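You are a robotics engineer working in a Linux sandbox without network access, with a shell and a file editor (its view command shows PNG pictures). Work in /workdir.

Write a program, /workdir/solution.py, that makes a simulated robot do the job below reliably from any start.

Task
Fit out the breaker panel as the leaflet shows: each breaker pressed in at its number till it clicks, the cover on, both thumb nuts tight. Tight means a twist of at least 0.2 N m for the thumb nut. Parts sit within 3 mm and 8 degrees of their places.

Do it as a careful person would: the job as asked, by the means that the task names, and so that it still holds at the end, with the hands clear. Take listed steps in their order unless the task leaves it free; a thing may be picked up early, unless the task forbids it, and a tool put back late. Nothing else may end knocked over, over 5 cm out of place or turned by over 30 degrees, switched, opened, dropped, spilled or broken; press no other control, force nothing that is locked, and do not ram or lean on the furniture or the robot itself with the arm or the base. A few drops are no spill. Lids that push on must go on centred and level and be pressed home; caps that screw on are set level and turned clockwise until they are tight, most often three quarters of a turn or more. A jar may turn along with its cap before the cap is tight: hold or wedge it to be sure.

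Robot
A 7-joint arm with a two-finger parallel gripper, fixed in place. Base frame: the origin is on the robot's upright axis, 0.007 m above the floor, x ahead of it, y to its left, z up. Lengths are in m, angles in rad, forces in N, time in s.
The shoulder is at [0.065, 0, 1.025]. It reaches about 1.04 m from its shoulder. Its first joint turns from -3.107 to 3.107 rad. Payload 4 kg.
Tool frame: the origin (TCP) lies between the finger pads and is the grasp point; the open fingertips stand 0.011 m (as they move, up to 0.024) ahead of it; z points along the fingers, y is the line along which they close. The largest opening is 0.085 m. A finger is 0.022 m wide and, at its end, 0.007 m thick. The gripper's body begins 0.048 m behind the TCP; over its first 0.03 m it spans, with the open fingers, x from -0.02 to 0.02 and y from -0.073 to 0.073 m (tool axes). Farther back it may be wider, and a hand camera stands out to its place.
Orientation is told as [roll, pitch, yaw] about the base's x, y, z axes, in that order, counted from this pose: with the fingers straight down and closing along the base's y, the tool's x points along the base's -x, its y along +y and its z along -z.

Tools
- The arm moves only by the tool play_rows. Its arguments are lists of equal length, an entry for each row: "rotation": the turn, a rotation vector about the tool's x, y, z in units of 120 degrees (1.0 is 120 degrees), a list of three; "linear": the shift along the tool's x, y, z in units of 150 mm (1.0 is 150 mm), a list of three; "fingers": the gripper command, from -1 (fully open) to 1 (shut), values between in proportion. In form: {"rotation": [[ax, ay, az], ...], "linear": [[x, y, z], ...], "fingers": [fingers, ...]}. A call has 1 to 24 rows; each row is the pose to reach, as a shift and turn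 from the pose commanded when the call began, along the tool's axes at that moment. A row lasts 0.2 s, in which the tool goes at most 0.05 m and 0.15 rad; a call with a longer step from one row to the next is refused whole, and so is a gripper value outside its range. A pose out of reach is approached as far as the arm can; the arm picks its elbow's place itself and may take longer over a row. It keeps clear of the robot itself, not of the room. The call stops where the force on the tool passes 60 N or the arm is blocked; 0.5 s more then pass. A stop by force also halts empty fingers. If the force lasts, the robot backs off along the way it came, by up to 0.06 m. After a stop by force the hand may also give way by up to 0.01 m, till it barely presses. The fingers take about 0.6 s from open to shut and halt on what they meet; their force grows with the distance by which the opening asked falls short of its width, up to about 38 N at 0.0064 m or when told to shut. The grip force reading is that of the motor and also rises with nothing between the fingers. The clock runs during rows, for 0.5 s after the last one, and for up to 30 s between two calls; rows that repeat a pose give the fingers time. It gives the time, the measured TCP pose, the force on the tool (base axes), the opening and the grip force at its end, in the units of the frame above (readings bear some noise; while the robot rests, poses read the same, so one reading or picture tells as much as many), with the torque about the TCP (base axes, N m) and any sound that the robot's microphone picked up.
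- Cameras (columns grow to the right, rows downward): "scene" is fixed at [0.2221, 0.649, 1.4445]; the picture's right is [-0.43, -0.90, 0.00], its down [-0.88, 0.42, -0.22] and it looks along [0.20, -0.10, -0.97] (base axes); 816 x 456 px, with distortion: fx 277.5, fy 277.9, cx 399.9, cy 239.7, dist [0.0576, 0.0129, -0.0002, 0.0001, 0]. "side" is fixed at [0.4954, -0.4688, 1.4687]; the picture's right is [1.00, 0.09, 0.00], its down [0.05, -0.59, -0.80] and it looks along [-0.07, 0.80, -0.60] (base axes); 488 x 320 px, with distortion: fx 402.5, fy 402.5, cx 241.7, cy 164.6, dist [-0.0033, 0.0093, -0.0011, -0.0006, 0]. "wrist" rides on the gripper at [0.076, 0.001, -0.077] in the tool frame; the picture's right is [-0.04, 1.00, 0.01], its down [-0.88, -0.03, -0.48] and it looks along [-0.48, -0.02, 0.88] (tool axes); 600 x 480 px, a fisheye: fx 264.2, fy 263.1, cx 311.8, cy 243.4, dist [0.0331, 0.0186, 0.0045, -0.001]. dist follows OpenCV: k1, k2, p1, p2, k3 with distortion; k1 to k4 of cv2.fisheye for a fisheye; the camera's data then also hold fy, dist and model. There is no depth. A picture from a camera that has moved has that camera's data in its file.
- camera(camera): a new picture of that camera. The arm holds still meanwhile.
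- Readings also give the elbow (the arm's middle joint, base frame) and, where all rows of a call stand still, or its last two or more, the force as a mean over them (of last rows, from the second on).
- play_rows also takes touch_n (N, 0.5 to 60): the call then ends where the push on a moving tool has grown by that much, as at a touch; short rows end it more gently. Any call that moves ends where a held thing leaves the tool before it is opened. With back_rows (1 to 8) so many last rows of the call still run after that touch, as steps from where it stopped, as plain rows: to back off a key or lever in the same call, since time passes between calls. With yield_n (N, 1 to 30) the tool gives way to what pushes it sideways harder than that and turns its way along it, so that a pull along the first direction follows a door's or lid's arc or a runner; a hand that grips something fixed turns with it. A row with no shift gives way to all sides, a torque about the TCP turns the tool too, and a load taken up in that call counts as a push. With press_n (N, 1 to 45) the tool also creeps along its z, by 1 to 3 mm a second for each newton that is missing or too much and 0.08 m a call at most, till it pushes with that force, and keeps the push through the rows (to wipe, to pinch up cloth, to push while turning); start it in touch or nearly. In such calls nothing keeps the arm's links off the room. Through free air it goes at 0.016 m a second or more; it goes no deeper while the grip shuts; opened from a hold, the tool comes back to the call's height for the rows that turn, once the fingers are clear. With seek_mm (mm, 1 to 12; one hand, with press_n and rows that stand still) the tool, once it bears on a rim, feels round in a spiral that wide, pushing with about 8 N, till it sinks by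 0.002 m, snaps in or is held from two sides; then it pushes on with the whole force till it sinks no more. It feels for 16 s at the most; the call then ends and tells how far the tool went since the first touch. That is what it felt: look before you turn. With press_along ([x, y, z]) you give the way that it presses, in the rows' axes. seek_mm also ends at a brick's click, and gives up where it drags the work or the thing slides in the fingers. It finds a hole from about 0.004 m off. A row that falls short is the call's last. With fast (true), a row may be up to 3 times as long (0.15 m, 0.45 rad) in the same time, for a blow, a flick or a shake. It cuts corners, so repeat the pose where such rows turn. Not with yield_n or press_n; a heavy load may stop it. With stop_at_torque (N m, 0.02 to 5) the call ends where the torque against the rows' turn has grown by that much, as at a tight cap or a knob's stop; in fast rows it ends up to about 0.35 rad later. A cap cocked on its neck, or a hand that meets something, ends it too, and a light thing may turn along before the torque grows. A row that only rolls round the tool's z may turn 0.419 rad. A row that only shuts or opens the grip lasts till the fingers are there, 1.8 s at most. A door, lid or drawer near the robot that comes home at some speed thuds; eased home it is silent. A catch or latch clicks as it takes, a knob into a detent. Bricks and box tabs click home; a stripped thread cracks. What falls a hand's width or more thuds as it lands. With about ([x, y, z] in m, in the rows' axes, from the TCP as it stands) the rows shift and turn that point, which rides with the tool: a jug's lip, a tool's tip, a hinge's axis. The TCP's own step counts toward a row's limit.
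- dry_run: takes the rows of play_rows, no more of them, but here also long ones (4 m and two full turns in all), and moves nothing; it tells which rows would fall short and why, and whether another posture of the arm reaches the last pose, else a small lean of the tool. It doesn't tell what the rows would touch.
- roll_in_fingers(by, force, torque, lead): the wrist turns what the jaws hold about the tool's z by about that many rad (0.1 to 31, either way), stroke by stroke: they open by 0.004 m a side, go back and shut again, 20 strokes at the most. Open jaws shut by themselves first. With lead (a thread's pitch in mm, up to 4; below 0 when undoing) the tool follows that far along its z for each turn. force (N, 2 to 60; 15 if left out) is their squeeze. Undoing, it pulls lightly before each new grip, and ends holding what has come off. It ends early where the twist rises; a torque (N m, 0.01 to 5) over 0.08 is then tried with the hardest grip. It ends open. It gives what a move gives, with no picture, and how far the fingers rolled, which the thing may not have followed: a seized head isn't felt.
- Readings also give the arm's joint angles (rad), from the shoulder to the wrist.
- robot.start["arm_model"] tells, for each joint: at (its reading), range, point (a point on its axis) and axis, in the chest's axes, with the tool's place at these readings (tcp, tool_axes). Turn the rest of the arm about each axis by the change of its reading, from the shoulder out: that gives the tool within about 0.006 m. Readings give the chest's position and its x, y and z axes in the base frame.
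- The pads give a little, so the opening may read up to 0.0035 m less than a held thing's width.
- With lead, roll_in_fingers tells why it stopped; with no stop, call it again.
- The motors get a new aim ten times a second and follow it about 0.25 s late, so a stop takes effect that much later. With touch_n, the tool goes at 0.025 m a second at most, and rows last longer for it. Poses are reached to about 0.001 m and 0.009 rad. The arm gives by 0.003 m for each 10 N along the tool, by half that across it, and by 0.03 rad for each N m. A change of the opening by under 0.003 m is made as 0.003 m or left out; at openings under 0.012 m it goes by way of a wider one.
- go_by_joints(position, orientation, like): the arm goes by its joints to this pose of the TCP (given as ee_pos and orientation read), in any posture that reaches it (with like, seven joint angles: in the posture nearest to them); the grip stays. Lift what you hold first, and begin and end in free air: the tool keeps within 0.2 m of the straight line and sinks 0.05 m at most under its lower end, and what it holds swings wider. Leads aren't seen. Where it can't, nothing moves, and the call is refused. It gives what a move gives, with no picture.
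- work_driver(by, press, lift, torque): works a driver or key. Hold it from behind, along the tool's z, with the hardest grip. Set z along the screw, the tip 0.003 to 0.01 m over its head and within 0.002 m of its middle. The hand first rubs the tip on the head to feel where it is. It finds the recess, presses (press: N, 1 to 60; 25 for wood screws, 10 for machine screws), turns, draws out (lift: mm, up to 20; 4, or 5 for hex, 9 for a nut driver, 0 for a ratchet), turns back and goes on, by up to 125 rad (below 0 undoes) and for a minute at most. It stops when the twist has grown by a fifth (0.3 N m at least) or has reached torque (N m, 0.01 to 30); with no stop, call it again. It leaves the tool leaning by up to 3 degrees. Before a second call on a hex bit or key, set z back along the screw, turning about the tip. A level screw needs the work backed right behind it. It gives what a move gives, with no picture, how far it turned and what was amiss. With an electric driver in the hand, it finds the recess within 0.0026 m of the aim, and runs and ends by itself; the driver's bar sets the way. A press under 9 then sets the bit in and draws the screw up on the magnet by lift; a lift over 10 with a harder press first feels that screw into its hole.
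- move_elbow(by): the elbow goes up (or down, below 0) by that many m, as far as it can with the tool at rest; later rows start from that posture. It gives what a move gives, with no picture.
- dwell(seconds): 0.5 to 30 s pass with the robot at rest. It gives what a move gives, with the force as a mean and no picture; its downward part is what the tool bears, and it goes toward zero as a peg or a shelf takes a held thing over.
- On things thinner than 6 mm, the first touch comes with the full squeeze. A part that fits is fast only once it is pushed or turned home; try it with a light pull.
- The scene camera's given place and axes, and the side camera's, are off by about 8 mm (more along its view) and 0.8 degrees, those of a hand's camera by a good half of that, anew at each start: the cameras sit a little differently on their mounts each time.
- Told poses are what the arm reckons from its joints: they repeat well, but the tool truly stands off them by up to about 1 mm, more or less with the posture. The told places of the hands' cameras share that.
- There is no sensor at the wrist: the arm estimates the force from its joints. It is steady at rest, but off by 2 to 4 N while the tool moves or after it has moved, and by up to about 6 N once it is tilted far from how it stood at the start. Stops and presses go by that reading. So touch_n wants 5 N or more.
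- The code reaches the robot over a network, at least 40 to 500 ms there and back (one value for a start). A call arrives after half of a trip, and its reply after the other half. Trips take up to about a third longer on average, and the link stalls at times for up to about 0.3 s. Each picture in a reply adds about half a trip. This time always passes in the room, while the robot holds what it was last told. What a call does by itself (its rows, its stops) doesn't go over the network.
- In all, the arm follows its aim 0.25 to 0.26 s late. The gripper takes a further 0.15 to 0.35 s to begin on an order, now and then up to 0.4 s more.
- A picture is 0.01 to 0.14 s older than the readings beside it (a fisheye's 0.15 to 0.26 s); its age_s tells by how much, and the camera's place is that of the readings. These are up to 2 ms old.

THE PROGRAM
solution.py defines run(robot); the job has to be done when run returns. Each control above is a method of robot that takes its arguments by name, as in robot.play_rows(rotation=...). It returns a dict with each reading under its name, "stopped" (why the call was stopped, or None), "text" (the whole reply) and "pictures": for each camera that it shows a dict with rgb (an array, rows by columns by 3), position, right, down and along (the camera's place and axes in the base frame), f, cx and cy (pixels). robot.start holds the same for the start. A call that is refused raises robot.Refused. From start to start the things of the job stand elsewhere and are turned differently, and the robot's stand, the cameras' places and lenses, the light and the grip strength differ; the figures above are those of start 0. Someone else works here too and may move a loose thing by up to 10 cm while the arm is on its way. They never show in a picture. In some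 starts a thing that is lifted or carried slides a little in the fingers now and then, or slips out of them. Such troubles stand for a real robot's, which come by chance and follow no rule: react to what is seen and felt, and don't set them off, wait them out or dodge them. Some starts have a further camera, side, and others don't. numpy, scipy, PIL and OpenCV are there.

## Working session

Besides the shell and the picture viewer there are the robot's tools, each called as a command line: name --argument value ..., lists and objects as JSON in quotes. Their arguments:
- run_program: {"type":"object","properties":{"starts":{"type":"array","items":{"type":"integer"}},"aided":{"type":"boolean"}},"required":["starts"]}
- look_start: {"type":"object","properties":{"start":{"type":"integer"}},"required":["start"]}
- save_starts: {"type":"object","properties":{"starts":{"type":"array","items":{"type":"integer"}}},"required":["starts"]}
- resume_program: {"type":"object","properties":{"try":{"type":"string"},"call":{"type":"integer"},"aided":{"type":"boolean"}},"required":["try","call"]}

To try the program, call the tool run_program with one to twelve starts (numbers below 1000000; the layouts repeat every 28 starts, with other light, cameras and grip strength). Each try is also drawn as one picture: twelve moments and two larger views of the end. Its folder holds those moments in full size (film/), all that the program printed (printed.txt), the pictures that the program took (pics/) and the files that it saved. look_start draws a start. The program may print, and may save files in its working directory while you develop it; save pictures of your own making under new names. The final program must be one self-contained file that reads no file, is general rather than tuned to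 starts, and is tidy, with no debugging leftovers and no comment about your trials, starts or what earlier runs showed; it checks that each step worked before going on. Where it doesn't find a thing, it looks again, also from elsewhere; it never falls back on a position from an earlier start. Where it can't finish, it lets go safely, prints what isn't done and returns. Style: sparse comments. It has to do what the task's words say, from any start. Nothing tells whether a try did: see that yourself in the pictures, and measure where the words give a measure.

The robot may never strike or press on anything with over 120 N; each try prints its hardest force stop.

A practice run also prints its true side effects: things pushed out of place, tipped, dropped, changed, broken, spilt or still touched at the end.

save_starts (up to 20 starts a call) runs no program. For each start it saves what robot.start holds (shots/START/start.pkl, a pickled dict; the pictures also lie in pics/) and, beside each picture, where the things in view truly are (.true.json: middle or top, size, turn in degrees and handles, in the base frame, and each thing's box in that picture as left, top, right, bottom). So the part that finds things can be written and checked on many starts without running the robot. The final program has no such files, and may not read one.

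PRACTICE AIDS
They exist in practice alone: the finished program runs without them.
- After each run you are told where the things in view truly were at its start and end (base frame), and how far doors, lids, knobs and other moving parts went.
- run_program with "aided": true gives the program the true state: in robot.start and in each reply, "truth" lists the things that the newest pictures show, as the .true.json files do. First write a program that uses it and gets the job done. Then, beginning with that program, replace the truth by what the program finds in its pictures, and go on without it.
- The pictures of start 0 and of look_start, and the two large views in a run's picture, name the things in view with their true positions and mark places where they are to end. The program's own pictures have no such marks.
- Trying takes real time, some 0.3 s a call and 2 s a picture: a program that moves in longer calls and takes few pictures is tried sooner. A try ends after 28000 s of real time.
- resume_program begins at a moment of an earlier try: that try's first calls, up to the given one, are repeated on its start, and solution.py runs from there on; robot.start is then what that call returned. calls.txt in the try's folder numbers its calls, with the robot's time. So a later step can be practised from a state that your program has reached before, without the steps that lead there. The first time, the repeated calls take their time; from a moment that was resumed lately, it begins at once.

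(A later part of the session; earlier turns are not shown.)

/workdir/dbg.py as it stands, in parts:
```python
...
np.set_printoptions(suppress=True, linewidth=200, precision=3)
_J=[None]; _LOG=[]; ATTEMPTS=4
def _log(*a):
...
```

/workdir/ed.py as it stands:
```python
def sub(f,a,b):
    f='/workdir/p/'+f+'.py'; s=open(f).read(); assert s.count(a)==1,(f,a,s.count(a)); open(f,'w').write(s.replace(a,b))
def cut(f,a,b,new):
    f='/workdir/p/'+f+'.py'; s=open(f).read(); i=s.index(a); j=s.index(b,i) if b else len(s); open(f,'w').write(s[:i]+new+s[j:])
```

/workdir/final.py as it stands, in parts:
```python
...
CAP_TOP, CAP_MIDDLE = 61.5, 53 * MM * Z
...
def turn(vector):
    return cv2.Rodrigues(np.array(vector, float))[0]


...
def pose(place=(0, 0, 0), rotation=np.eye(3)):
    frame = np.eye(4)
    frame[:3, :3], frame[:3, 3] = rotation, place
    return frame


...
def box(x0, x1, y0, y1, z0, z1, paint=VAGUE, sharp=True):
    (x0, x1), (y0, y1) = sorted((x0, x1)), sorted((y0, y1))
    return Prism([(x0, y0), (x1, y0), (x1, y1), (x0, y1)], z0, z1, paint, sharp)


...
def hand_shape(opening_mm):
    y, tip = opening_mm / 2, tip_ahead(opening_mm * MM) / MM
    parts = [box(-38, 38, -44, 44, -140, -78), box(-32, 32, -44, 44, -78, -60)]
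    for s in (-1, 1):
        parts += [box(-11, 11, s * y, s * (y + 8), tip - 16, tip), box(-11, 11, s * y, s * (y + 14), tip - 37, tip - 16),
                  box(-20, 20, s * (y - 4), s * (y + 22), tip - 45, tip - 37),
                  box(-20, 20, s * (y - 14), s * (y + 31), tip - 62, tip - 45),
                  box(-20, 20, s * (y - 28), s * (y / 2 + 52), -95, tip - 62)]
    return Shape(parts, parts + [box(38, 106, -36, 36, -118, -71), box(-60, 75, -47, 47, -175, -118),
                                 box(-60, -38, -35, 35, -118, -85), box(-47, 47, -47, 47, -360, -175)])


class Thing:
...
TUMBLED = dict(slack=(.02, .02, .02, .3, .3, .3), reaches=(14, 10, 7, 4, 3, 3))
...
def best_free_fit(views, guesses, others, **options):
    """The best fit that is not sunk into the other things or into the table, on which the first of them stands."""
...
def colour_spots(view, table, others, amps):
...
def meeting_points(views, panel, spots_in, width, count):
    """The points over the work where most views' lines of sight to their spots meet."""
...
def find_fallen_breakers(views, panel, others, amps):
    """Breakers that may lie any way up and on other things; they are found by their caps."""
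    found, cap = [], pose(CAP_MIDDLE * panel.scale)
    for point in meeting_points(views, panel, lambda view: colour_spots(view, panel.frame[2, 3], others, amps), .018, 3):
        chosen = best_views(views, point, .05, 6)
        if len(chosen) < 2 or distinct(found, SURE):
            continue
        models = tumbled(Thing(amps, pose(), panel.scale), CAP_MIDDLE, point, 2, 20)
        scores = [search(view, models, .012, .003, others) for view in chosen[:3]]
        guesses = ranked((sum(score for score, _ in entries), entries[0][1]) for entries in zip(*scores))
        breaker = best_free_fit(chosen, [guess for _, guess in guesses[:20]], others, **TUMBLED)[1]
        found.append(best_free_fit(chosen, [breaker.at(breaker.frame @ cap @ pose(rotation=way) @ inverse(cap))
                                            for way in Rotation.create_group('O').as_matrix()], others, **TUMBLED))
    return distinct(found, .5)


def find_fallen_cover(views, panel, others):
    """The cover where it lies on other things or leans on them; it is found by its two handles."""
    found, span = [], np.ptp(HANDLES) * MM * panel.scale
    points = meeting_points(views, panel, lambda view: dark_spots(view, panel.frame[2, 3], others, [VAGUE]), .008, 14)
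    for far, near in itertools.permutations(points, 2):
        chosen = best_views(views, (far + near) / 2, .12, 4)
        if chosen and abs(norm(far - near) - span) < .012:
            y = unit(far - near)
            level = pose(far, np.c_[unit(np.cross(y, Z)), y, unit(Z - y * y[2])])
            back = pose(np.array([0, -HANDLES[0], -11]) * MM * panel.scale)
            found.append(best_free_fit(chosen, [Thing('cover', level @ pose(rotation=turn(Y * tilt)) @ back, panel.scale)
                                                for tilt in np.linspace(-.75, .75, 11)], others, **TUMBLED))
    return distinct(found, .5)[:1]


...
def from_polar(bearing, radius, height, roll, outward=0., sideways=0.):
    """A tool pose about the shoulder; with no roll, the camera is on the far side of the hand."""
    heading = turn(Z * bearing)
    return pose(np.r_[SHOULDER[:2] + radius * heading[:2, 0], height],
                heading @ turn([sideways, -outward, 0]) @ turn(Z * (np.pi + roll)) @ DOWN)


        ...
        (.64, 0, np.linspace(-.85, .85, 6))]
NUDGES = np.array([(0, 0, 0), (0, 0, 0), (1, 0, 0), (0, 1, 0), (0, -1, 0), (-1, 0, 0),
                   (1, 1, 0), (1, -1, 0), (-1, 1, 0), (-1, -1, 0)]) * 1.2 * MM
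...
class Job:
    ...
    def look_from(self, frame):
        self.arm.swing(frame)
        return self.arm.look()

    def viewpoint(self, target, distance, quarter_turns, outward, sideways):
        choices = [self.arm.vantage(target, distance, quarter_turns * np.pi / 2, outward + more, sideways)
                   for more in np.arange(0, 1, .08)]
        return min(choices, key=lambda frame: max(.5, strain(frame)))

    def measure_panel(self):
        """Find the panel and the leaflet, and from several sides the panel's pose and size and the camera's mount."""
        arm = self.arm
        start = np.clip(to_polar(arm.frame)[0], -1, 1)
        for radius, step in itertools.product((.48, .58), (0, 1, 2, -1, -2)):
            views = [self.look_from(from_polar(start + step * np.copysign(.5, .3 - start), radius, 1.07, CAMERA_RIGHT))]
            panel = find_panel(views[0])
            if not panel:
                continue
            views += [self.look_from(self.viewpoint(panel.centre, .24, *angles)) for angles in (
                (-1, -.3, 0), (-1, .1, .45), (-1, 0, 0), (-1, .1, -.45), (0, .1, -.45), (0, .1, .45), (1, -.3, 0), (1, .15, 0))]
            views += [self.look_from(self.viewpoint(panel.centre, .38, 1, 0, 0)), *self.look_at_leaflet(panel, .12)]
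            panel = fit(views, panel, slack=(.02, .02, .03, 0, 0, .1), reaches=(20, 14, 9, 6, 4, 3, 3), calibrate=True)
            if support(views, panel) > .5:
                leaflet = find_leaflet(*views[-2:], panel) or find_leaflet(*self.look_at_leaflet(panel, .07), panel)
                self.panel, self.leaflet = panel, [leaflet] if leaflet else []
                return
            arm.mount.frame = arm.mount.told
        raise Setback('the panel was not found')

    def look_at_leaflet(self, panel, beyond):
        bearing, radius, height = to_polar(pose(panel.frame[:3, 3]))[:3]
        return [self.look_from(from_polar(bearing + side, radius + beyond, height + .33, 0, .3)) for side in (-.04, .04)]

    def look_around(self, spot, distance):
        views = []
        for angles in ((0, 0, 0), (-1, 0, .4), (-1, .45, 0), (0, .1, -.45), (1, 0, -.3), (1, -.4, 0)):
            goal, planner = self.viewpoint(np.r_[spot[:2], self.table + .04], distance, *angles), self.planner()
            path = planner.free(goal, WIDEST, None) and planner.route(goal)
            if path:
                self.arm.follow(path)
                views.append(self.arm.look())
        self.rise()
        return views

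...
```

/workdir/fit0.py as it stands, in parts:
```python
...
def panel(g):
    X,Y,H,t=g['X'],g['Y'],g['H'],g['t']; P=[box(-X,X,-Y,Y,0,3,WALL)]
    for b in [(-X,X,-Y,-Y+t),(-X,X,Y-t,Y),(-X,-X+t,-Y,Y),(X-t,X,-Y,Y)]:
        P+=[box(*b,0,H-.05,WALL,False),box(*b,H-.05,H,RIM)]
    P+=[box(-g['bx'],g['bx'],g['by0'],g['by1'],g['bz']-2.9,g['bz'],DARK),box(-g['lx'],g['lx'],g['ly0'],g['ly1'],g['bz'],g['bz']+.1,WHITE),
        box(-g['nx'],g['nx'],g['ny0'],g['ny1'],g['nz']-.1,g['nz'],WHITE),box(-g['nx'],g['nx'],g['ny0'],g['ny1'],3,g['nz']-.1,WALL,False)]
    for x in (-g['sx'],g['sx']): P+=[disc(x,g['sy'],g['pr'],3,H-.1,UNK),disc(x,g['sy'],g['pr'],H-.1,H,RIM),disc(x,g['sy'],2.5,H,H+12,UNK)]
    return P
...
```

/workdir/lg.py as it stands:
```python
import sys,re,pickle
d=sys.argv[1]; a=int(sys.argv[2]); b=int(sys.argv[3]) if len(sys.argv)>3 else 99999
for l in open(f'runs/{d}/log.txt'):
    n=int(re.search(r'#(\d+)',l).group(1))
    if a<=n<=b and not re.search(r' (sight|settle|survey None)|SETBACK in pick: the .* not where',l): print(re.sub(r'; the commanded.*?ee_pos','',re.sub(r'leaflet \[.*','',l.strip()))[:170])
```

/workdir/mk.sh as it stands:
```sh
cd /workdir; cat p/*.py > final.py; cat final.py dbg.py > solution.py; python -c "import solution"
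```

View /workdir/leaf_m.png

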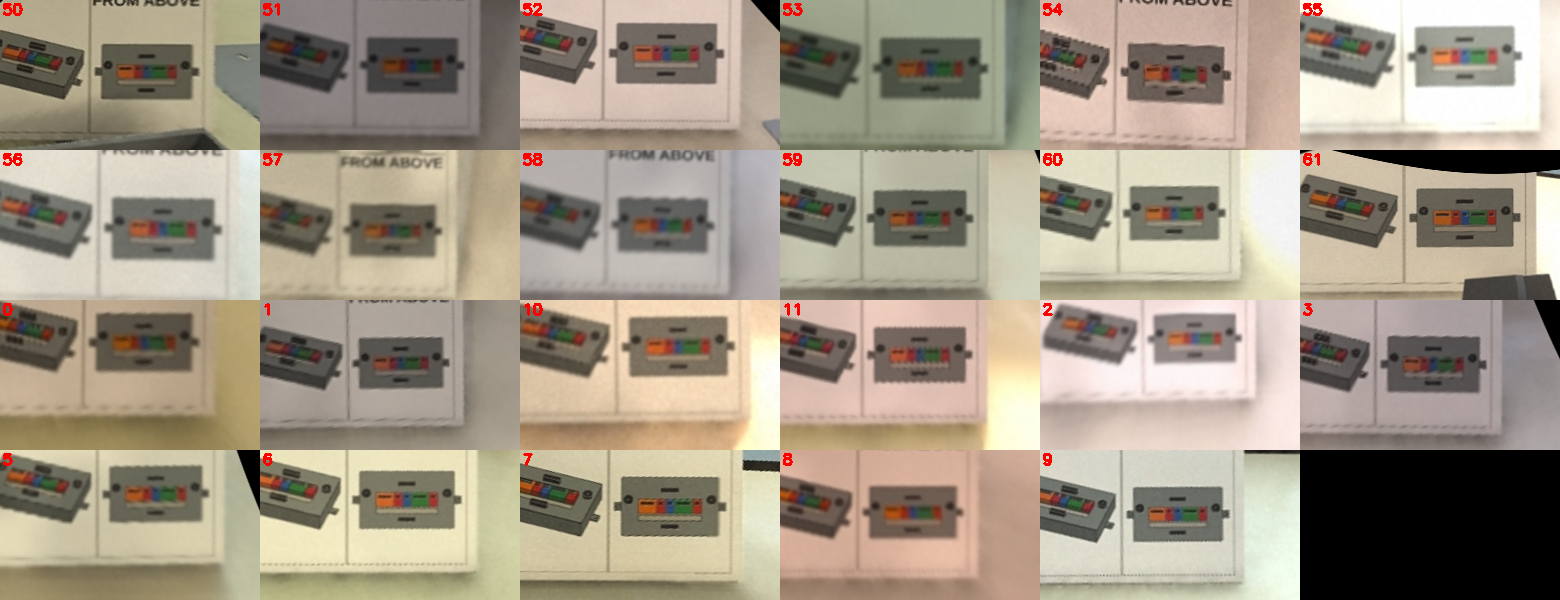

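```bash
cd /workdir && cp -r p p_old3 && python - <<'E'
from ed import *
sub('a_head','''        parts += [box(-11, 11, s * y, s * (y + 8), tip - 16, tip), box(-11, 11, s * y, s * (y + 14), tip - 37, tip - 16),
''','''        parts += [box(-11, 11, s * y, s * (y + 8), tip - 16, tip),
                  box(-11, 11, s * y, s * (y + 14), tip - 37, tip - 16),
''')
sub('c_find','''    found, cap = [], pose(CAP_MIDDLE * panel.scale)
    for point in meeting_points(views, panel, lambda view: colour_spots(view, panel.frame[2, 3], others, amps), .018, 3):
''','''    found, cap, table = [], pose(CAP_MIDDLE * panel.scale), panel.frame[2, 3]
    for point in meeting_points(views, panel, lambda view: colour_spots(view, table, others, amps), .018, 3):
''')
sub('c_find','''            found.append(best_free_fit(chosen, [Thing('cover', level @ pose(rotation=turn(Y * tilt)) @ back, panel.scale)
                                                for tilt in np.linspace(-.75, .75, 11)], others, **TUMBLED))
''','''            guesses = [Thing('cover', level @ pose(rotation=turn(Y * tilt)) @ back, panel.scale)
                       for tilt in np.linspace(-.75, .75, 11)]
            found.append(best_free_fit(chosen, guesses, others, **TUMBLED))
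''')
sub('f_job','''            views += [self.look_from(self.viewpoint(panel.centre, .24, *angles)) for angles in (
                (-1, -.3, 0), (-1, .1, .45), (-1, 0, 0), (-1, .1, -.45), (0, .1, -.45), (0, .1, .45), (1, -.3, 0), (1, .15, 0))]
''','''            views += [self.look_from(self.viewpoint(panel.centre, .24, *angles)) for angles in PANEL_ANGLES]
''')
sub('f_job','''        for angles in ((0, 0, 0), (-1, 0, .4), (-1, .45, 0), (0, .1, -.45), (1, 0, -.3), (1, -.4, 0)):
''','''        for angles in SPOT_ANGLES:
''')
sub('f_job','''NUDGES = ''','''PANEL_ANGLES = [(-1, -.3, 0), (-1, .1, .45), (-1, 0, 0), (-1, .1, -.45), (0, .1, -.45), (0, .1, .45), (1, -.3, 0),
                (1, .15, 0)]
SPOT_ANGLES = [(0, 0, 0), (-1, 0, .4), (-1, .45, 0), (0, .1, -.45), (1, 0, -.3), (1, -.4, 0)]
NUDGES = ''')
sub('f_job','''        return [self.look_from(from_polar(bearing + side, radius + beyond, height + .33, 0, .3)) for side in (-.04, .04)]
''','''        return [self.look_from(from_polar(bearing + side, radius + beyond, height + .33, 0, .3))
                for side in (-.04, .04)]
''')
E
sed -i 's/ATTEMPTS=4/ATTEMPTS=6/' dbg.py; sh mk.sh; awk 'length>120' final.py | wc -l
```

```text
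0
```

run_program --starts '[62,63,64,65,66,67,68,69,70,71,72,73]'

```text
start 62: the program ran to its end; ended at 1226 s after 678 calls; force stops 0; side effects: none; picture: runs/025_start62/film.png
truly, at the start (base frame, m): panel cover middle [0.763, 0.119, 0.759], turned 156.0 degrees; forty amp breaker middle [0.233, 0.741, 0.775], turned 57.0 degrees; twenty amp breaker middle [0.223, 0.436, 0.761], turned -57.0 degrees; fifteen amp breaker middle [0.197, 0.537, 0.761], turned 78.0 degrees; thirty amp breaker middle [0.297, 0.554, 0.775], turned -41.0 degrees; twenty amp breaker middle [0.168, 0.652, 0.785], turned -59.0 degrees; thumb nut middle [0.382, 0.169, 0.757], turned -121.0 degrees; thumb nut middle [0.491, 0.126, 0.757], turned -131.0 degrees
truly, at the end (base frame, m): panel cover middle [0.439, 0.377, 0.818], turned -51.0 degrees; forty amp breaker middle [0.398, 0.43, 0.796], turned -52.0 degrees; twenty amp breaker middle [0.423, 0.399, 0.796], turned -52.0 degrees; fifteen amp breaker middle [0.44, 0.378, 0.796], turned -52.0 degrees; thirty amp breaker middle [0.464, 0.346, 0.796], turned -52.0 degrees; twenty amp breaker middle [0.489, 0.315, 0.796], turned -51.0 degrees; thumb nut middle [0.379, 0.487, 0.818], turned -140.0 degrees; thumb nut middle [0.533, 0.294, 0.818], turned 34.0 degrees
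LEFT [] 1024s

start 63: the program ran to its end; ended at 1911 s after 1078 calls; force stops 0; side effects: none; picture: runs/025_start63/film.png
truly, at the start (base frame, m): panel cover middle [0.565, -0.266, 0.745], turned -98.0 degrees; forty amp breaker middle [0.518, 0.307, 0.76], turned 82.0 degrees; twenty amp breaker middle [0.349, 0.304, 0.747], turned -92.0 degrees; fifteen amp breaker middle [0.343, 0.167, 0.747], turned -175.0 degrees; thirty amp breaker middle [0.566, 0.446, 0.76], turned 105.0 degrees; twenty amp breaker middle [0.413, 0.432, 0.747], turned -53.0 degrees; thumb nut middle [0.338, -0.229, 0.743], turned -36.0 degrees; thumb nut middle [0.439, -0.31, 0.743], turned 123.0 degrees
truly, at the end (base frame, m): panel cover middle [0.476, 0.062, 0.8], turned -84.0 degrees; forty amp breaker middle [0.47, 0.125, 0.78], turned -84.0 degrees; twenty amp breaker middle [0.474, 0.087, 0.78], turned -84.0 degrees; fifteen amp breaker middle [0.476, 0.062, 0.78], turned -84.0 degrees; thirty amp breaker middle [0.48, 0.025, 0.78], turned -84.0 degrees; twenty amp breaker middle [0.484, -0.013, 0.78], turned -84.0 degrees; thumb nut middle [0.484, 0.18, 0.8], turned 90.0 degrees; thumb nut middle [0.509, -0.051, 0.8], turned -41.0 degrees; leaflet middle [0.802, 0.164, 0.877], turned -79.0 degrees
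Setback: the part slipped out of the fingers.
Setback: the part slipped out of the fingers.
Setback: the part slipped out of the fingers.
Setback: the nut does not take on its stud.
Setback: the nut does not take on its stud.
Setback: the nut does not take on its stud.
LEFT [] 1757s

start 64: the program ran to its end; ended at 985 s after 630 calls; force stops 0; side effects: none; picture: runs/025_start64/film.png
truly, at the start (base frame, m): panel cover middle [0.609, -0.318, 0.747], turned -74.0 degrees; forty amp breaker middle [0.663, 0.389, 0.762], turned 8.0 degrees; twenty amp breaker middle [0.398, 0.25, 0.75], turned -78.0 degrees; fifteen amp breaker middle [0.531, 0.298, 0.75], turned 126.0 degrees; thirty amp breaker middle [0.662, 0.226, 0.762], turned -47.0 degrees; twenty amp breaker middle [0.435, 0.491, 0.75], turned 5.0 degrees; thumb nut middle [0.347, -0.182, 0.745], turned -161.0 degrees; thumb nut middle [0.428, -0.342, 0.745], turned -26.0 degrees; leaflet middle [0.847, 0.036, 0.867], turned -106.0 degrees
truly, at the end (base frame, m): panel cover middle [0.513, 0.08, 0.802], turned -94.0 degrees; forty amp breaker middle [0.517, 0.141, 0.781], turned -94.0 degrees; twenty amp breaker middle [0.514, 0.104, 0.781], turned -94.0 degrees; fifteen amp breaker middle [0.512, 0.079, 0.781], turned -94.0 degrees; thirty amp breaker middle [0.509, 0.043, 0.781], turned -94.0 degrees; twenty amp breaker middle [0.506, 0.006, 0.781], turned -94.0 degrees; thumb nut middle [0.54, 0.191, 0.802], turned 12.0 degrees; thumb nut middle [0.523, -0.035, 0.802], turned -26.0 degrees; leaflet middle [0.847, 0.036, 0.867], turned -106.0 degrees
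LEFT [] 912s

start 65: the program ran to its end; ended at 1382 s after 797 calls; force stops 0; side effects: none; picture: runs/025_start65/film.png
truly, at the start (base frame, m): panel cover middle [0.667, -0.222, 0.746], turned 2.0 degrees; forty amp breaker middle [0.505, 0.366, 0.761], turned -7.0 degrees; twenty amp breaker middle [0.369, 0.349, 0.748], turned -71.0 degrees; fifteen amp breaker middle [0.301, 0.427, 0.748], turned 39.0 degrees; thirty amp breaker middle [0.546, 0.478, 0.761], turned -63.0 degrees; twenty amp breaker middle [0.433, 0.501, 0.748], turned -4.0 degrees; thumb nut middle [0.384, -0.133, 0.744], turned -24.0 degrees; thumb nut middle [0.399, -0.202, 0.744], turned -47.0 degrees
truly, at the end (base frame, m): panel cover middle [0.463, 0.156, 0.803], turned -85.0 degrees; forty amp breaker middle [0.458, 0.221, 0.782], turned -86.0 degrees; twenty amp breaker middle [0.461, 0.182, 0.782], turned -85.0 degrees; fifteen amp breaker middle [0.463, 0.156, 0.782], turned -85.0 degrees; thirty amp breaker middle [0.467, 0.117, 0.782], turned -85.0 degrees; twenty amp breaker middle [0.47, 0.078, 0.782], turned -85.0 degrees; thumb nut middle [0.474, 0.278, 0.803], turned 139.0 degrees; thumb nut middle [0.494, 0.038, 0.803], turned -64.0 degrees; leaflet middle [0.77, 0.309, 0.865], turned -83.0 degrees
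Setback: the 40 A breaker is not where it was.
Setback: the part slipped out of the fingers.
Setback: the part slipped out of the fingers.
Setback: the part slipped out of the fingers.
LEFT [] 1173s

start 66: the program ran to its end; ended at 1104 s after 714 calls; force stops 0; side effects: none; picture: runs/025_start66/film.png
truly, at the start (base frame, m): panel cover middle [0.703, 0.166, 0.754], turned -67.0 degrees; forty amp breaker middle [0.169, 0.777, 0.768], turned 92.0 degrees; twenty amp breaker middle [0.196, 0.54, 0.756], turned 142.0 degrees; fifteen amp breaker middle [0.166, 0.613, 0.756], turned -77.0 degrees; thirty amp breaker middle [0.404, 0.686, 0.768], turned -1.0 degrees; twenty amp breaker middle [0.081, 0.721, 0.756], turned 169.0 degrees; thumb nut middle [0.559, 0.077, 0.752], turned 41.0 degrees; thumb nut middle [0.521, 0.126, 0.752], turned -58.0 degrees
truly, at the end (base frame, m): panel cover middle [0.448, 0.42, 0.808], turned -52.0 degrees; forty amp breaker middle [0.408, 0.467, 0.788], turned -52.0 degrees; twenty amp breaker middle [0.432, 0.438, 0.788], turned -52.0 degrees; fifteen amp breaker middle [0.447, 0.419, 0.788], turned -52.0 degrees; thirty amp breaker middle [0.47, 0.39, 0.788], turned -52.0 degrees; twenty amp breaker middle [0.493, 0.36, 0.788], turned -52.0 degrees; thumb nut middle [0.533, 0.341, 0.808], turned 110.0 degrees; thumb nut middle [0.391, 0.521, 0.808], turned -167.0 degrees; leaflet middle [0.734, 0.528, 0.884], turned -49.0 degrees
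Setback: the cover is not in the fingers as it should be.
LEFT [] 988s

start 67: the program ran to its end; ended at 1008 s after 690 calls; force stops 0; side effects: none; picture: runs/025_start67/film.png
truly, at the start (base frame, m): panel cover middle [0.646, -0.104, 0.755], turned -93.0 degrees; forty amp breaker middle [0.575, 0.555, 0.77], turned -146.0 degrees; twenty amp breaker middle [0.349, 0.407, 0.757], turned -73.0 degrees; fifteen amp breaker middle [0.39, 0.493, 0.757], turned 98.0 degrees; thirty amp breaker middle [0.537, 0.421, 0.77], turned 125.0 degrees; twenty amp breaker middle [0.472, 0.709, 0.757], turned -77.0 degrees; thumb nut middle [0.437, -0.023, 0.753], turned -58.0 degrees; thumb nut middle [0.43, -0.12, 0.753], turned 99.0 degrees; leaflet middle [0.851, 0.144, 0.879], turned -80.0 degrees
truly, at the end (base frame, m): panel cover middle [0.515, 0.208, 0.813], turned -84.0 degrees; forty amp breaker middle [0.509, 0.273, 0.791], turned -84.0 degrees; twenty amp breaker middle [0.512, 0.234, 0.791], turned -84.0 degrees; fifteen amp breaker middle [0.515, 0.208, 0.791], turned -84.0 degrees; thirty amp breaker middle [0.519, 0.169, 0.791], turned -84.0 degrees; twenty amp breaker middle [0.523, 0.13, 0.791], turned -84.0 degrees; thumb nut middle [0.524, 0.33, 0.813], turned -9.0 degrees; thumb nut middle [0.548, 0.09, 0.813], turned 11.0 degrees; leaflet middle [0.851, 0.144, 0.879], turned -80.0 degrees
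Setback: the nut is not in the fingers as it should be.
LEFT [] 920s

start 68: the program ran to its end; ended at 1364 s after 901 calls; force stops 0; side effects: none; picture: runs/025_start68/film.png
truly, at the start (base frame, m): panel cover middle [0.618, 0.289, 0.758], turned 101.0 degrees; forty amp breaker middle [0.268, 0.825, 0.772], turned -70.0 degrees; twenty amp breaker middle [0.064, 0.574, 0.76], turned -111.0 degrees; fifteen amp breaker middle [0.183, 0.685, 0.76], turned 99.0 degrees; thirty amp breaker middle [0.19, 0.872, 0.772], turned -121.0 degrees; twenty amp breaker middle [-0.014, 0.707, 0.76], turned -56.0 degrees; thumb nut middle [0.331, 0.295, 0.756], turned -16.0 degrees; thumb nut middle [0.478, 0.104, 0.756], turned -105.0 degrees
truly, at the end (base frame, m): panel cover middle [0.315, 0.483, 0.812], turned -43.0 degrees; forty amp breaker middle [0.269, 0.524, 0.792], turned -43.0 degrees; twenty amp breaker middle [0.369, 0.433, 0.792], turned -42.0 degrees; fifteen amp breaker middle [0.314, 0.483, 0.792], turned -42.0 degrees; thirty amp breaker middle [0.342, 0.458, 0.792], turned -43.0 degrees; twenty amp breaker middle [0.296, 0.5, 0.792], turned -42.0 degrees; thumb nut middle [0.244, 0.574, 0.812], turned 151.0 degrees; thumb nut middle [0.411, 0.421, 0.812], turned -96.0 degrees; leaflet middle [0.54, 0.691, 0.875], turned -42.0 degrees
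Setback: the part slipped out of the fingers.
Setback: the part slipped out of the fingers.
Setback: the fingers met something beside the 20 A breaker.
Setback: the part slipped out of the fingers.
LEFT [] 1196s

start 69: the program ran to its end; ended at 1160 s after 712 calls; force stops 0; side effects: none; picture: runs/025_start69/film.png
truly, at the start (base frame, m): panel cover middle [0.655, -0.251, 0.744], turned -36.0 degrees; forty amp breaker middle [0.448, 0.416, 0.758], turned -173.0 degrees; twenty amp breaker middle [0.361, 0.263, 0.746], turned 58.0 degrees; fifteen amp breaker middle [0.357, 0.405, 0.746], turned 126.0 degrees; thirty amp breaker middle [0.534, 0.278, 0.758], turned -19.0 degrees; twenty amp breaker middle [0.399, 0.541, 0.746], turned 106.0 degrees; thumb nut middle [0.396, -0.281, 0.742], turned -173.0 degrees; thumb nut middle [0.385, -0.228, 0.742], turned -51.0 degrees; leaflet middle [0.783, 0.207, 0.872], turned -90.0 degrees
truly, at the end (base frame, m): panel cover middle [0.471, 0.095, 0.798], turned -93.0 degrees; forty amp breaker middle [0.475, 0.156, 0.778], turned -94.0 degrees; twenty amp breaker middle [0.466, 0.021, 0.778], turned -94.0 degrees; fifteen amp breaker middle [0.471, 0.095, 0.778], turned -94.0 degrees; thirty amp breaker middle [0.469, 0.058, 0.778], turned -94.0 degrees; twenty amp breaker middle [0.473, 0.119, 0.778], turned -94.0 degrees; thumb nut middle [0.483, -0.019, 0.798], turned 112.0 degrees; thumb nut middle [0.498, 0.206, 0.798], turned 62.0 degrees; leaflet middle [0.783, 0.207, 0.872], turned -90.0 degrees
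Setback: the part slipped out of the fingers.
Setback: the part slipped out of the fingers.
LEFT [] 1032s

start 70: the program ran to its end; ended at 999 s after 661 calls; force stops 0; side effects: none; picture: runs/025_start70/film.png
truly, at the start (base frame, m): panel cover middle [0.689, -0.343, 0.74], turned 158.0 degrees; forty amp breaker middle [0.643, 0.335, 0.755], turned 17.0 degrees; twenty amp breaker middle [0.527, 0.284, 0.743], turned -94.0 degrees; fifteen amp breaker middle [0.279, 0.436, 0.743], turned 26.0 degrees; thirty amp breaker middle [0.605, 0.439, 0.755], turned -96.0 degrees; twenty amp breaker middle [0.505, 0.408, 0.743], turned -63.0 degrees; thumb nut middle [0.344, -0.128, 0.738], turned 92.0 degrees; thumb nut middle [0.38, -0.231, 0.738], turned -164.0 degrees
truly, at the end (base frame, m): panel cover middle [0.469, 0.044, 0.795], turned -84.0 degrees; forty amp breaker middle [0.463, 0.107, 0.775], turned -85.0 degrees; twenty amp breaker middle [0.467, 0.07, 0.775], turned -85.0 degrees; fifteen amp breaker middle [0.469, 0.045, 0.775], turned -85.0 degrees; thirty amp breaker middle [0.472, 0.008, 0.775], turned -85.0 degrees; twenty amp breaker middle [0.475, -0.03, 0.775], turned -85.0 degrees; thumb nut middle [0.478, 0.162, 0.795], turned -160.0 degrees; thumb nut middle [0.499, -0.068, 0.795], turned 169.0 degrees; leaflet middle [0.751, 0.072, 0.855], turned -70.0 degrees
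LEFT [] 913s

start 71: the program ran to its end; ended at 926 s after 612 calls; force stops 0; side effects: none; picture: runs/025_start71/film.png
truly, at the start (base frame, m): panel cover middle [0.744, 0.267, 0.746], turned -100.0 degrees; forty amp breaker middle [0.216, 0.606, 0.76], turned -80.0 degrees; twenty amp breaker middle [0.155, 0.362, 0.748], turned 18.0 degrees; fifteen amp breaker middle [0.094, 0.463, 0.748], turned 150.0 degrees; thirty amp breaker middle [0.094, 0.716, 0.76], turned 47.0 degrees; twenty amp breaker middle [0.0, 0.55, 0.748], turned 18.0 degrees; thumb nut middle [0.331, 0.26, 0.744], turned 98.0 degrees; thumb nut middle [0.51, 0.078, 0.744], turned -74.0 degrees
truly, at the end (base frame, m): panel cover middle [0.349, 0.398, 0.798], turned -41.0 degrees; forty amp breaker middle [0.304, 0.437, 0.779], turned -41.0 degrees; twenty amp breaker middle [0.331, 0.413, 0.779], turned -41.0 degrees; fifteen amp breaker middle [0.349, 0.398, 0.779], turned -41.0 degrees; thirty amp breaker middle [0.376, 0.374, 0.779], turned -41.0 degrees; twenty amp breaker middle [0.403, 0.351, 0.779], turned -41.0 degrees; thumb nut middle [0.278, 0.484, 0.798], turned -32.0 degrees; thumb nut middle [0.444, 0.34, 0.798], turned 3.0 degrees; leaflet middle [0.494, 0.646, 0.873], turned -54.0 degrees
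LEFT [] 854s

start 72: the program ran to its end; ended at 1194 s after 688 calls; force stops 0; side effects: none; picture: runs/025_start72/film.png
truly, at the start (base frame, m): panel cover middle [0.545, -0.322, 0.751], turned 15.0 degrees; forty amp breaker middle [0.577, 0.327, 0.765], turned -11.0 degrees; twenty amp breaker middle [0.417, 0.266, 0.753], turned 131.0 degrees; fifteen amp breaker middle [0.459, 0.427, 0.774], turned -100.0 degrees; thirty amp breaker middle [0.471, 0.508, 0.765], turned 172.0 degrees; twenty amp breaker middle [0.339, 0.431, 0.753], turned -29.0 degrees; thumb nut middle [0.541, -0.16, 0.749], turned 107.0 degrees; thumb nut middle [0.424, -0.152, 0.749], turned -158.0 degrees
truly, at the end (base frame, m): panel cover middle [0.5, 0.061, 0.804], turned -88.0 degrees; forty amp breaker middle [0.497, 0.121, 0.784], turned -88.0 degrees; twenty amp breaker middle [0.498, 0.085, 0.784], turned -88.0 degrees; fifteen amp breaker middle [0.499, 0.061, 0.784], turned -88.0 degrees; thirty amp breaker middle [0.501, 0.025, 0.784], turned -88.0 degrees; twenty amp breaker middle [0.502, -0.011, 0.784], turned -88.0 degrees; thumb nut middle [0.514, 0.172, 0.804], turned 1.0 degrees; thumb nut middle [0.522, -0.048, 0.804], turned -89.0 degrees; leaflet middle [0.792, 0.036, 0.871], turned -93.0 degrees
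Setback: the 40 A breaker is not where it was.
LEFT [] 1067s

start 73: the program ran to its end; ended at 896 s after 599 calls; force stops 0; side effects: none; picture: runs/025_start73/film.png
truly, at the start (base frame, m): panel cover middle [0.672, 0.209, 0.755], turned 93.0 degrees; forty amp breaker middle [0.157, 0.594, 0.77], turned 39.0 degrees; twenty amp breaker middle [0.075, 0.432, 0.757], turned 84.0 degrees; fifteen amp breaker middle [0.015, 0.52, 0.78], turned -43.0 degrees; thirty amp breaker middle [0.132, 0.823, 0.77], turned -51.0 degrees; twenty amp breaker middle [-0.015, 0.721, 0.757], turned 24.0 degrees; thumb nut middle [0.375, 0.143, 0.753], turned 69.0 degrees; thumb nut middle [0.409, 0.053, 0.753], turned 26.0 degrees
truly, at the end (base frame, m): panel cover middle [0.302, 0.401, 0.811], turned -43.0 degrees; forty amp breaker middle [0.254, 0.445, 0.79], turned -43.0 degrees; twenty amp breaker middle [0.282, 0.419, 0.79], turned -43.0 degrees; fifteen amp breaker middle [0.301, 0.401, 0.79], turned -43.0 degrees; thirty amp breaker middle [0.329, 0.375, 0.79], turned -43.0 degrees; twenty amp breaker middle [0.358, 0.349, 0.79], turned -43.0 degrees; thumb nut middle [0.228, 0.497, 0.811], turned 73.0 degrees; thumb nut middle [0.402, 0.335, 0.811], turned -120.0 degrees; leaflet middle [0.46, 0.684, 0.882], turned -58.0 degrees
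LEFT [] 826s
```

```bash
cd /workdir && grep -n "confirm cover" runs/025_start63/log.txt; python lg.py 025_start63 540 | cut -c1-200 | head -120
```

```text
119:#494 t691 confirm cover 0.82 [ 0.3 -0.3 -0.4 -3.6 3.3 6.7] 
#544 t755 pick 0.026 0.49 [-0.8 2.3 0.3 7.3 6.6 -3.6] [-0.3 0.5 0.2 2.2 -0.2 0.4 -0.6]
#549 t764 remeasure [0.53 0.78] [ -7. -5.7 8.6 -38. 52.8 -18.1] TAKEN [ -7. -5.7 8.6 -38. 52.8 -18.1]
#553 play_rows {ee_pos: [0.4899 0.1656 0.8458] contact_force: [0.0 -0.8 -0.3] opening: 0.026 heard: pop}
#554 t786 remeasure [0.78 0.78] [ -0.3 -0.4 0.1 -22. 12. -34.3]
#554 t786 start_thread False [10.3 1.2 34. -7.8 -8.4 -2.2]
#558 play_rows {stopped: stopped in row 3: it sank and bears again or is held from two sides: [0.4968 0.1707 0.8232] contact_force: [0.0 1.0 2.7] opening: 0.026 the tool 
#565 t811 remeasure [0.78 0.79] [ -0.3 -0.5 0.5 -16.9 -0.5 52. ]
#565 t811 start_thread False [ 3.6 13.4 37.3 56.2 -0.2 -1204.6]
#571 t835 remeasure [0.77 0.77] [ -1. -0.6 0.9 -15.3 35.7 -7.4]
#571 t835 start_thread False [-4.9 -6.5 34.5 -3.5 1.9 -6.5]
#575 play_rows {stopped: stopped in row 3: it sank and bears again or is held from two sides: [0.4957 0.1746 0.8227] contact_force: [0.9 -1.1 1.4] opening: 0.026 the tool
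#579 play_rows {ee_pos: [0.4885 0.1682 0.8204] contact_force: [-10.5 -8.1 -2.2] opening: 0.026 heard: pop}
#583 t863 remeasure [0.76 0.78] [ -2. -1.8 2. -56.9 55.4 -13.1]
#583 t863 start_thread False [ -3.2 15.5 39.1 66.3 4.3 -1198.9]
#589 t888 remeasure [0.75 0.77] [ -2.4 -1.8 2.1 -57.7 84.9 -0.4]
#589 t888 start_thread False [ 5. -1.7 34.1 3.9 -3.6 1.6]
#596 play_rows {stopped: "stopped in row 7: the force on the tool changed by as much as was asked: [0.3721 -0.1516 0.7611] contact_force: [0.1 -1.4 0.9] opening: 0.026}
#619 t927 find 6 [nut 0.84 nut 0.71]
#619 t927 survey [nut [0.44 -0.309 0.742] 1.0 nut [0.373 -0.151 0.742] 1.0 
#621 t927 plan nut c0.7 w0.026 o0.048 [-0.45 0.35 0.76 0.47 0. 0. ] -> None
#626 t938 close_look nut [0.8 0.89] [ 0.4 0.1 -0.1 0. 0. -8.4]
#634 t950 pick 0.0269 0.46 [-0.4 0.1 0.1 5.3 3.1 -3.2] [-0.3 0.5 0.2 2.2 -0.2 0.4 0.7]
#639 t957 remeasure [0.6 0.78] [ -5. -4. 8.8 -41.3 47.7 -15.5] TAKEN [ -5. -4. 8.8 -41.3 47.7 -15.5]
#642 play_rows {stopped: stopped in row 3: it sank and bears again or is held from two sides: [0.4921 0.1698 0.8298] contact_force: [-0.8 -0.8 2.0] opening: 0.026 the too
#644 play_rows {ee_pos: [0.4881 0.1683 0.8254] contact_force: [-7.5 -3.7 1.6] opening: 0.026 heard: pop}
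#648 t982 remeasure [0.78 0.78] [-1. -0.5 1.1 8. 29.8 2.3]
#648 t982 start_thread False [ 4.6 9.7 40.5 57.1 38.8 -1197. ]
#652 play_rows {stopped: stopped in row 3: it sank and bears again or is held from two sides: [0.4932 0.1727 0.829] contact_force: [-0.7 -0.5 0.5] opening: 0.026 the tool
#654 play_rows {ee_pos: [0.4882 0.1686 0.8247] contact_force: [-8.8 -5.9 2.4] opening: 0.026 heard: pop}
#658 t1005 remeasure [0.78 0.78] [-1.1 -0.4 1. 3.7 45.7 3.6]
#658 t1005 start_thread False [ 1.7 9.8 40.2 61.6 27.5 -1199.6]
#664 t1030 remeasure [0.76 0.77] [-1.1 -0.5 0.8 -9.9 55.9 24.5]
#664 t1030 start_thread False [-4.4 -6.5 34.3 -6.9 -3.2 -1.7]
#668 play_rows {stopped: stopped in row 3: it sank and bears again or is held from two sides: [0.4849 0.1687 0.8309] contact_force: [-0.3 0.2 0.9] opening: 0.026 the tool
#674 t1047 remeasure [0.77 0.78] [ -1.4 -0.8 1.5 -9. 45.7 -27.3]
#674 t1047 start_thread False [ 3.3 2.6 41.6 55.8 57. -1190.3]
#680 t1072 remeasure [0.75 0.76] [ -1.4 -0.8 1.2 -26.9 64.6 26.2]
#680 t1072 start_thread False [-4.9 -6.3 34.1 1.1 1.1 0.9]
#685 play_rows {stopped: "stopped in row 6: the force on the tool changed by as much as was asked: [0.369 -0.1489 0.763] contact_force: [-0.6 0.3 2.2] opening: 0.026}
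#708 t1109 find 6 [nut 0.84 nut 0.73]
#708 t1109 survey [nut [0.44 -0.309 0.742] 1.0 nut [0.368 -0.15 0.742] 1.0 
#710 t1109 plan nut c0.7 w0.026 o0.048 [-0.45 0.34 0.76 0.08 0. 0. ] -> None
#715 t1121 close_look nut [0.79 0.88] [-0.1 0.1 -0.1 0. 0. 25.5]
#723 t1133 pick 0.0263 0.49 [-2.8 1.4 1. 6.4 0.6 -3.7] [-0.3 0.5 0.3 2.2 -0.3 0.5 0.4]
#728 t1141 remeasure [0.51 0.78] [ -7. -5.7 8.7 -46.6 44. -14.3] TAKEN [ -7. -5.7 8.7 -46.6 44. -14.3]
#732 play_rows {stopped: stopped in row 3: it sank and bears again or is held from two sides: [0.4949 0.1724 0.8237] contact_force: [-0.9 0.1 0.5] opening: 0.0263 the too
#734 play_rows {ee_pos: [0.4884 0.1679 0.8197] contact_force: [-9.8 -7.5 3.6] opening: 0.026 heard: pop}
#739 t1165 remeasure [0.78 0.78] [ -1.3 -1.4 1.1 -34.5 15. -5.6]
#739 t1165 start_thread False [ 1.8 13.6 38.4 54.2 33.5 -1204.8]
#743 play_rows {stopped: stopped in row 3: it sank and bears again or is held from two sides: [0.4953 0.1738 0.8235] contact_force: [-0.3 0.9 1.1] opening: 0.026 the tool
#745 play_rows {ee_pos: [0.488 0.1678 0.8194] contact_force: [-14.6 -8.1 4.5] opening: 0.026 heard: pop}
#750 t1192 remeasure [0.78 0.78] [ -1.5 -1.5 1.3 -36.4 21.8 2.9]
#750 t1192 start_thread False [ 0.5 12.4 38.6 62.4 26.9 -1204.2]
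#755 t1216 remeasure [0.76 0.77] [ -1.9 -1.7 1.3 -48.2 49.4 -1.5]
#755 t1216 start_thread False [-4.2 1.7 34.6 -1.2 -1.4 1.9]
#757 play_rows {stopped: stopped in row 3: it sank and bears again or is held from two sides: [0.4906 0.1719 0.83] contact_force: [-1.4 -0.6 1.2] opening: 0.026 the tool 
#759 play_rows {ee_pos: [0.4873 0.1671 0.8259] contact_force: [-4.2 -6.7 2.1] opening: 0.026 heard: pop}
#763 t1230 remeasure [0.77 0.78] [ -1.9 -1.6 1.8 -38.2 45.8 11.3]
#763 t1230 start_thread False [ 0.9 8.1 41.9 62. 64.8 -1188.8]
#767 play_rows {stopped: stopped in row 3: it sank and bears again or is held from two sides: [0.4879 0.1735 0.8295] contact_force: [-0.6 0.3 0.5] opening: 0.026 the tool
#773 t1251 remeasure [0.78 0.78] [ -2. -1.5 2. -26.8 45.4 3.1]
#773 t1251 start_thread False [ 1. 8. 41.5 61.8 65.8 -1188.8]
#801 t1286 find 6 [nut 0.83 nut 0.71]
#801 t1286 survey [nut [0.44 -0.309 0.742] 1.0 nut [0.367 -0.15 0.742] 1.0 
#803 t1286 plan nut c0.8 w0.026 o0.048 [-0.45 0.34 0.76 0.86 0. 0. ] -> None
#808 t1298 close_look nut [0.79 0.87] [ 0.2 0.5 -0.1 0. 0. 30.4]
#816 t1310 pick 0.0269 0.47 [ 0. -0.1 -0.2 -6.3 -0.7 2.4] [-0.2 0.5 0.3 2.2 -0.3 0.4 1.2]
#819 t1316 remeasure [0.57 0.78] [ -3.9 -4.2 7.8 -70. 27.2 -21.2] TAKEN [ -3.9 -4.2 7.8 -70. 27.2 -21.2]
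#825 t1339 remeasure [0.77 0.77] [-0.3 0.4 0.1 22.6 33.3 54.8]
#825 t1339 start_thread False [-0.3 -6.9 31.8 -3.9 0.9 -1.1]
#829 play_rows {stopped: stopped in row 3: it sank and bears again or is held from two sides: [0.4968 0.1706 0.8242] contact_force: [-0.3 -1.3 1.5] opening: 0.0269 the to
#831 play_rows {ee_pos: [0.4944 0.1628 0.8219] contact_force: [-6.7 -13.4 8.0] opening: 0.0269 heard: pop pop}
#836 t1364 remeasure [0.77 0.78] [-2.5 -1.4 2.5 9.9 53.9 7.7]
#836 t1364 start_thread False [ 4.2 11.9 36.3 24.4 42.8 -1198.4]
#842 t1389 remeasure [0.76 0.77] [ -2.2 -1.1 1.5 -16.4 84. 43.1]
#842 t1389 start_thread False [-6.5 -2.9 36.3 -3.3 0.2 -1.1]
#846 play_rows {stopped: stopped in row 3: it sank and bears again or is held from two sides: [0.4866 0.1684 0.8308] contact_force: [-0.7 -0.9 1.1] opening: 0.0263 the to
#852 t1409 remeasure [0.77 0.78] [ -1.7 -1.5 2.3 -15.3 21.9 41.9]
#852 t1409 start_thread False [ 3.1 3.7 40.2 43.1 89.1 -1190.7]
#856 play_rows {stopped: stopped in row 3: it sank and bears again or is held from two sides: [0.4812 0.1816 0.8254] contact_force: [-0.4 -1.0 1.0] opening: 0.0263 the to
#862 t1436 start_thread True [ -7.7 4.1 12.5 14.1 77.9 -1205.7]
#923 play_rows {stopped: stopped in row 4: the torque grew by the amount asked: [0.4827 0.1814 0.8211] contact_force: [0.8 0.6 2.3] opening: 0.0269}
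#928 t1602 tighten None [-0.18 -0.07 -0.13 -0.02 0.01 -0.03 -0.09 0.02 -0.08 -0.19 -0.15 -0.15 -0.04 0.04 -0.18 0.04 -0.3 0.45 0.36 0.65 0.42 0.7] 46 None
#931 t1605 confirm nut 0.79 [-2.4 -0.4 -0.4 -0.2 -0.5 1.6]
#948 play_rows {ee_pos: [0.4676 0.0861 0.8301] contact_force: [-9.2 -5.8 42.9] opening: 0.0 heard: snap}
#973 t1684 press_again 1
#974 t1684 plan nut c0.0 w0.026 o0.048 [-0.68 0.49 0.76 -0.09 0. 0. ] -> None
#977 t1688 close_look nut [0.87 0.76] [-0.9 -0.1 0.1 0. 0. 12.9]
#984 t1698 pick 0.026 0.76 [-0.7 1.1 0.3 1.9 1.7 4.4] [-1.3 1.1 -1.2 1.7 1.1 1.2 -0.9]
#987 t1702 remeasure [0.78 0.79] [ 0.1 0. 3.2 -54.4 64.9 4.1] TAKEN [-0.2 -0.2 1.4 -7.4 7.6 0. ]
#998 t1733 start_thread True [ -0.6 0.5 4.8 10.2 17.7 -1200.7]
#1057 play_rows {stopped: stopped in row 3: the torque grew by the amount asked: [0.5088 -0.0514 0.82] contact_force: [1.3 0.9 0.3] opening: 0.0263}
#1067 play_rows {stopped: stopped in row 3: the torque grew by the amount asked: [0.5094 -0.0515 0.8207] contact_force: [1.0 0.4 0.0] opening: 0.0263}
#1072 t1904 tighten None [0.09 0.09 -0.12 -0.22 -0.06 -0.15 0.0 -0.14 -0.1 0.06 -0.15 0.03 0.26 -0.11 0.29 0.26 -0.47 0.43 0.48 0.57 0.33 0.57] 40 None
#1075 t1907 confirm nut 0.81 [ 1. -0.1 0.3 0.1 0.3 0.9]
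```

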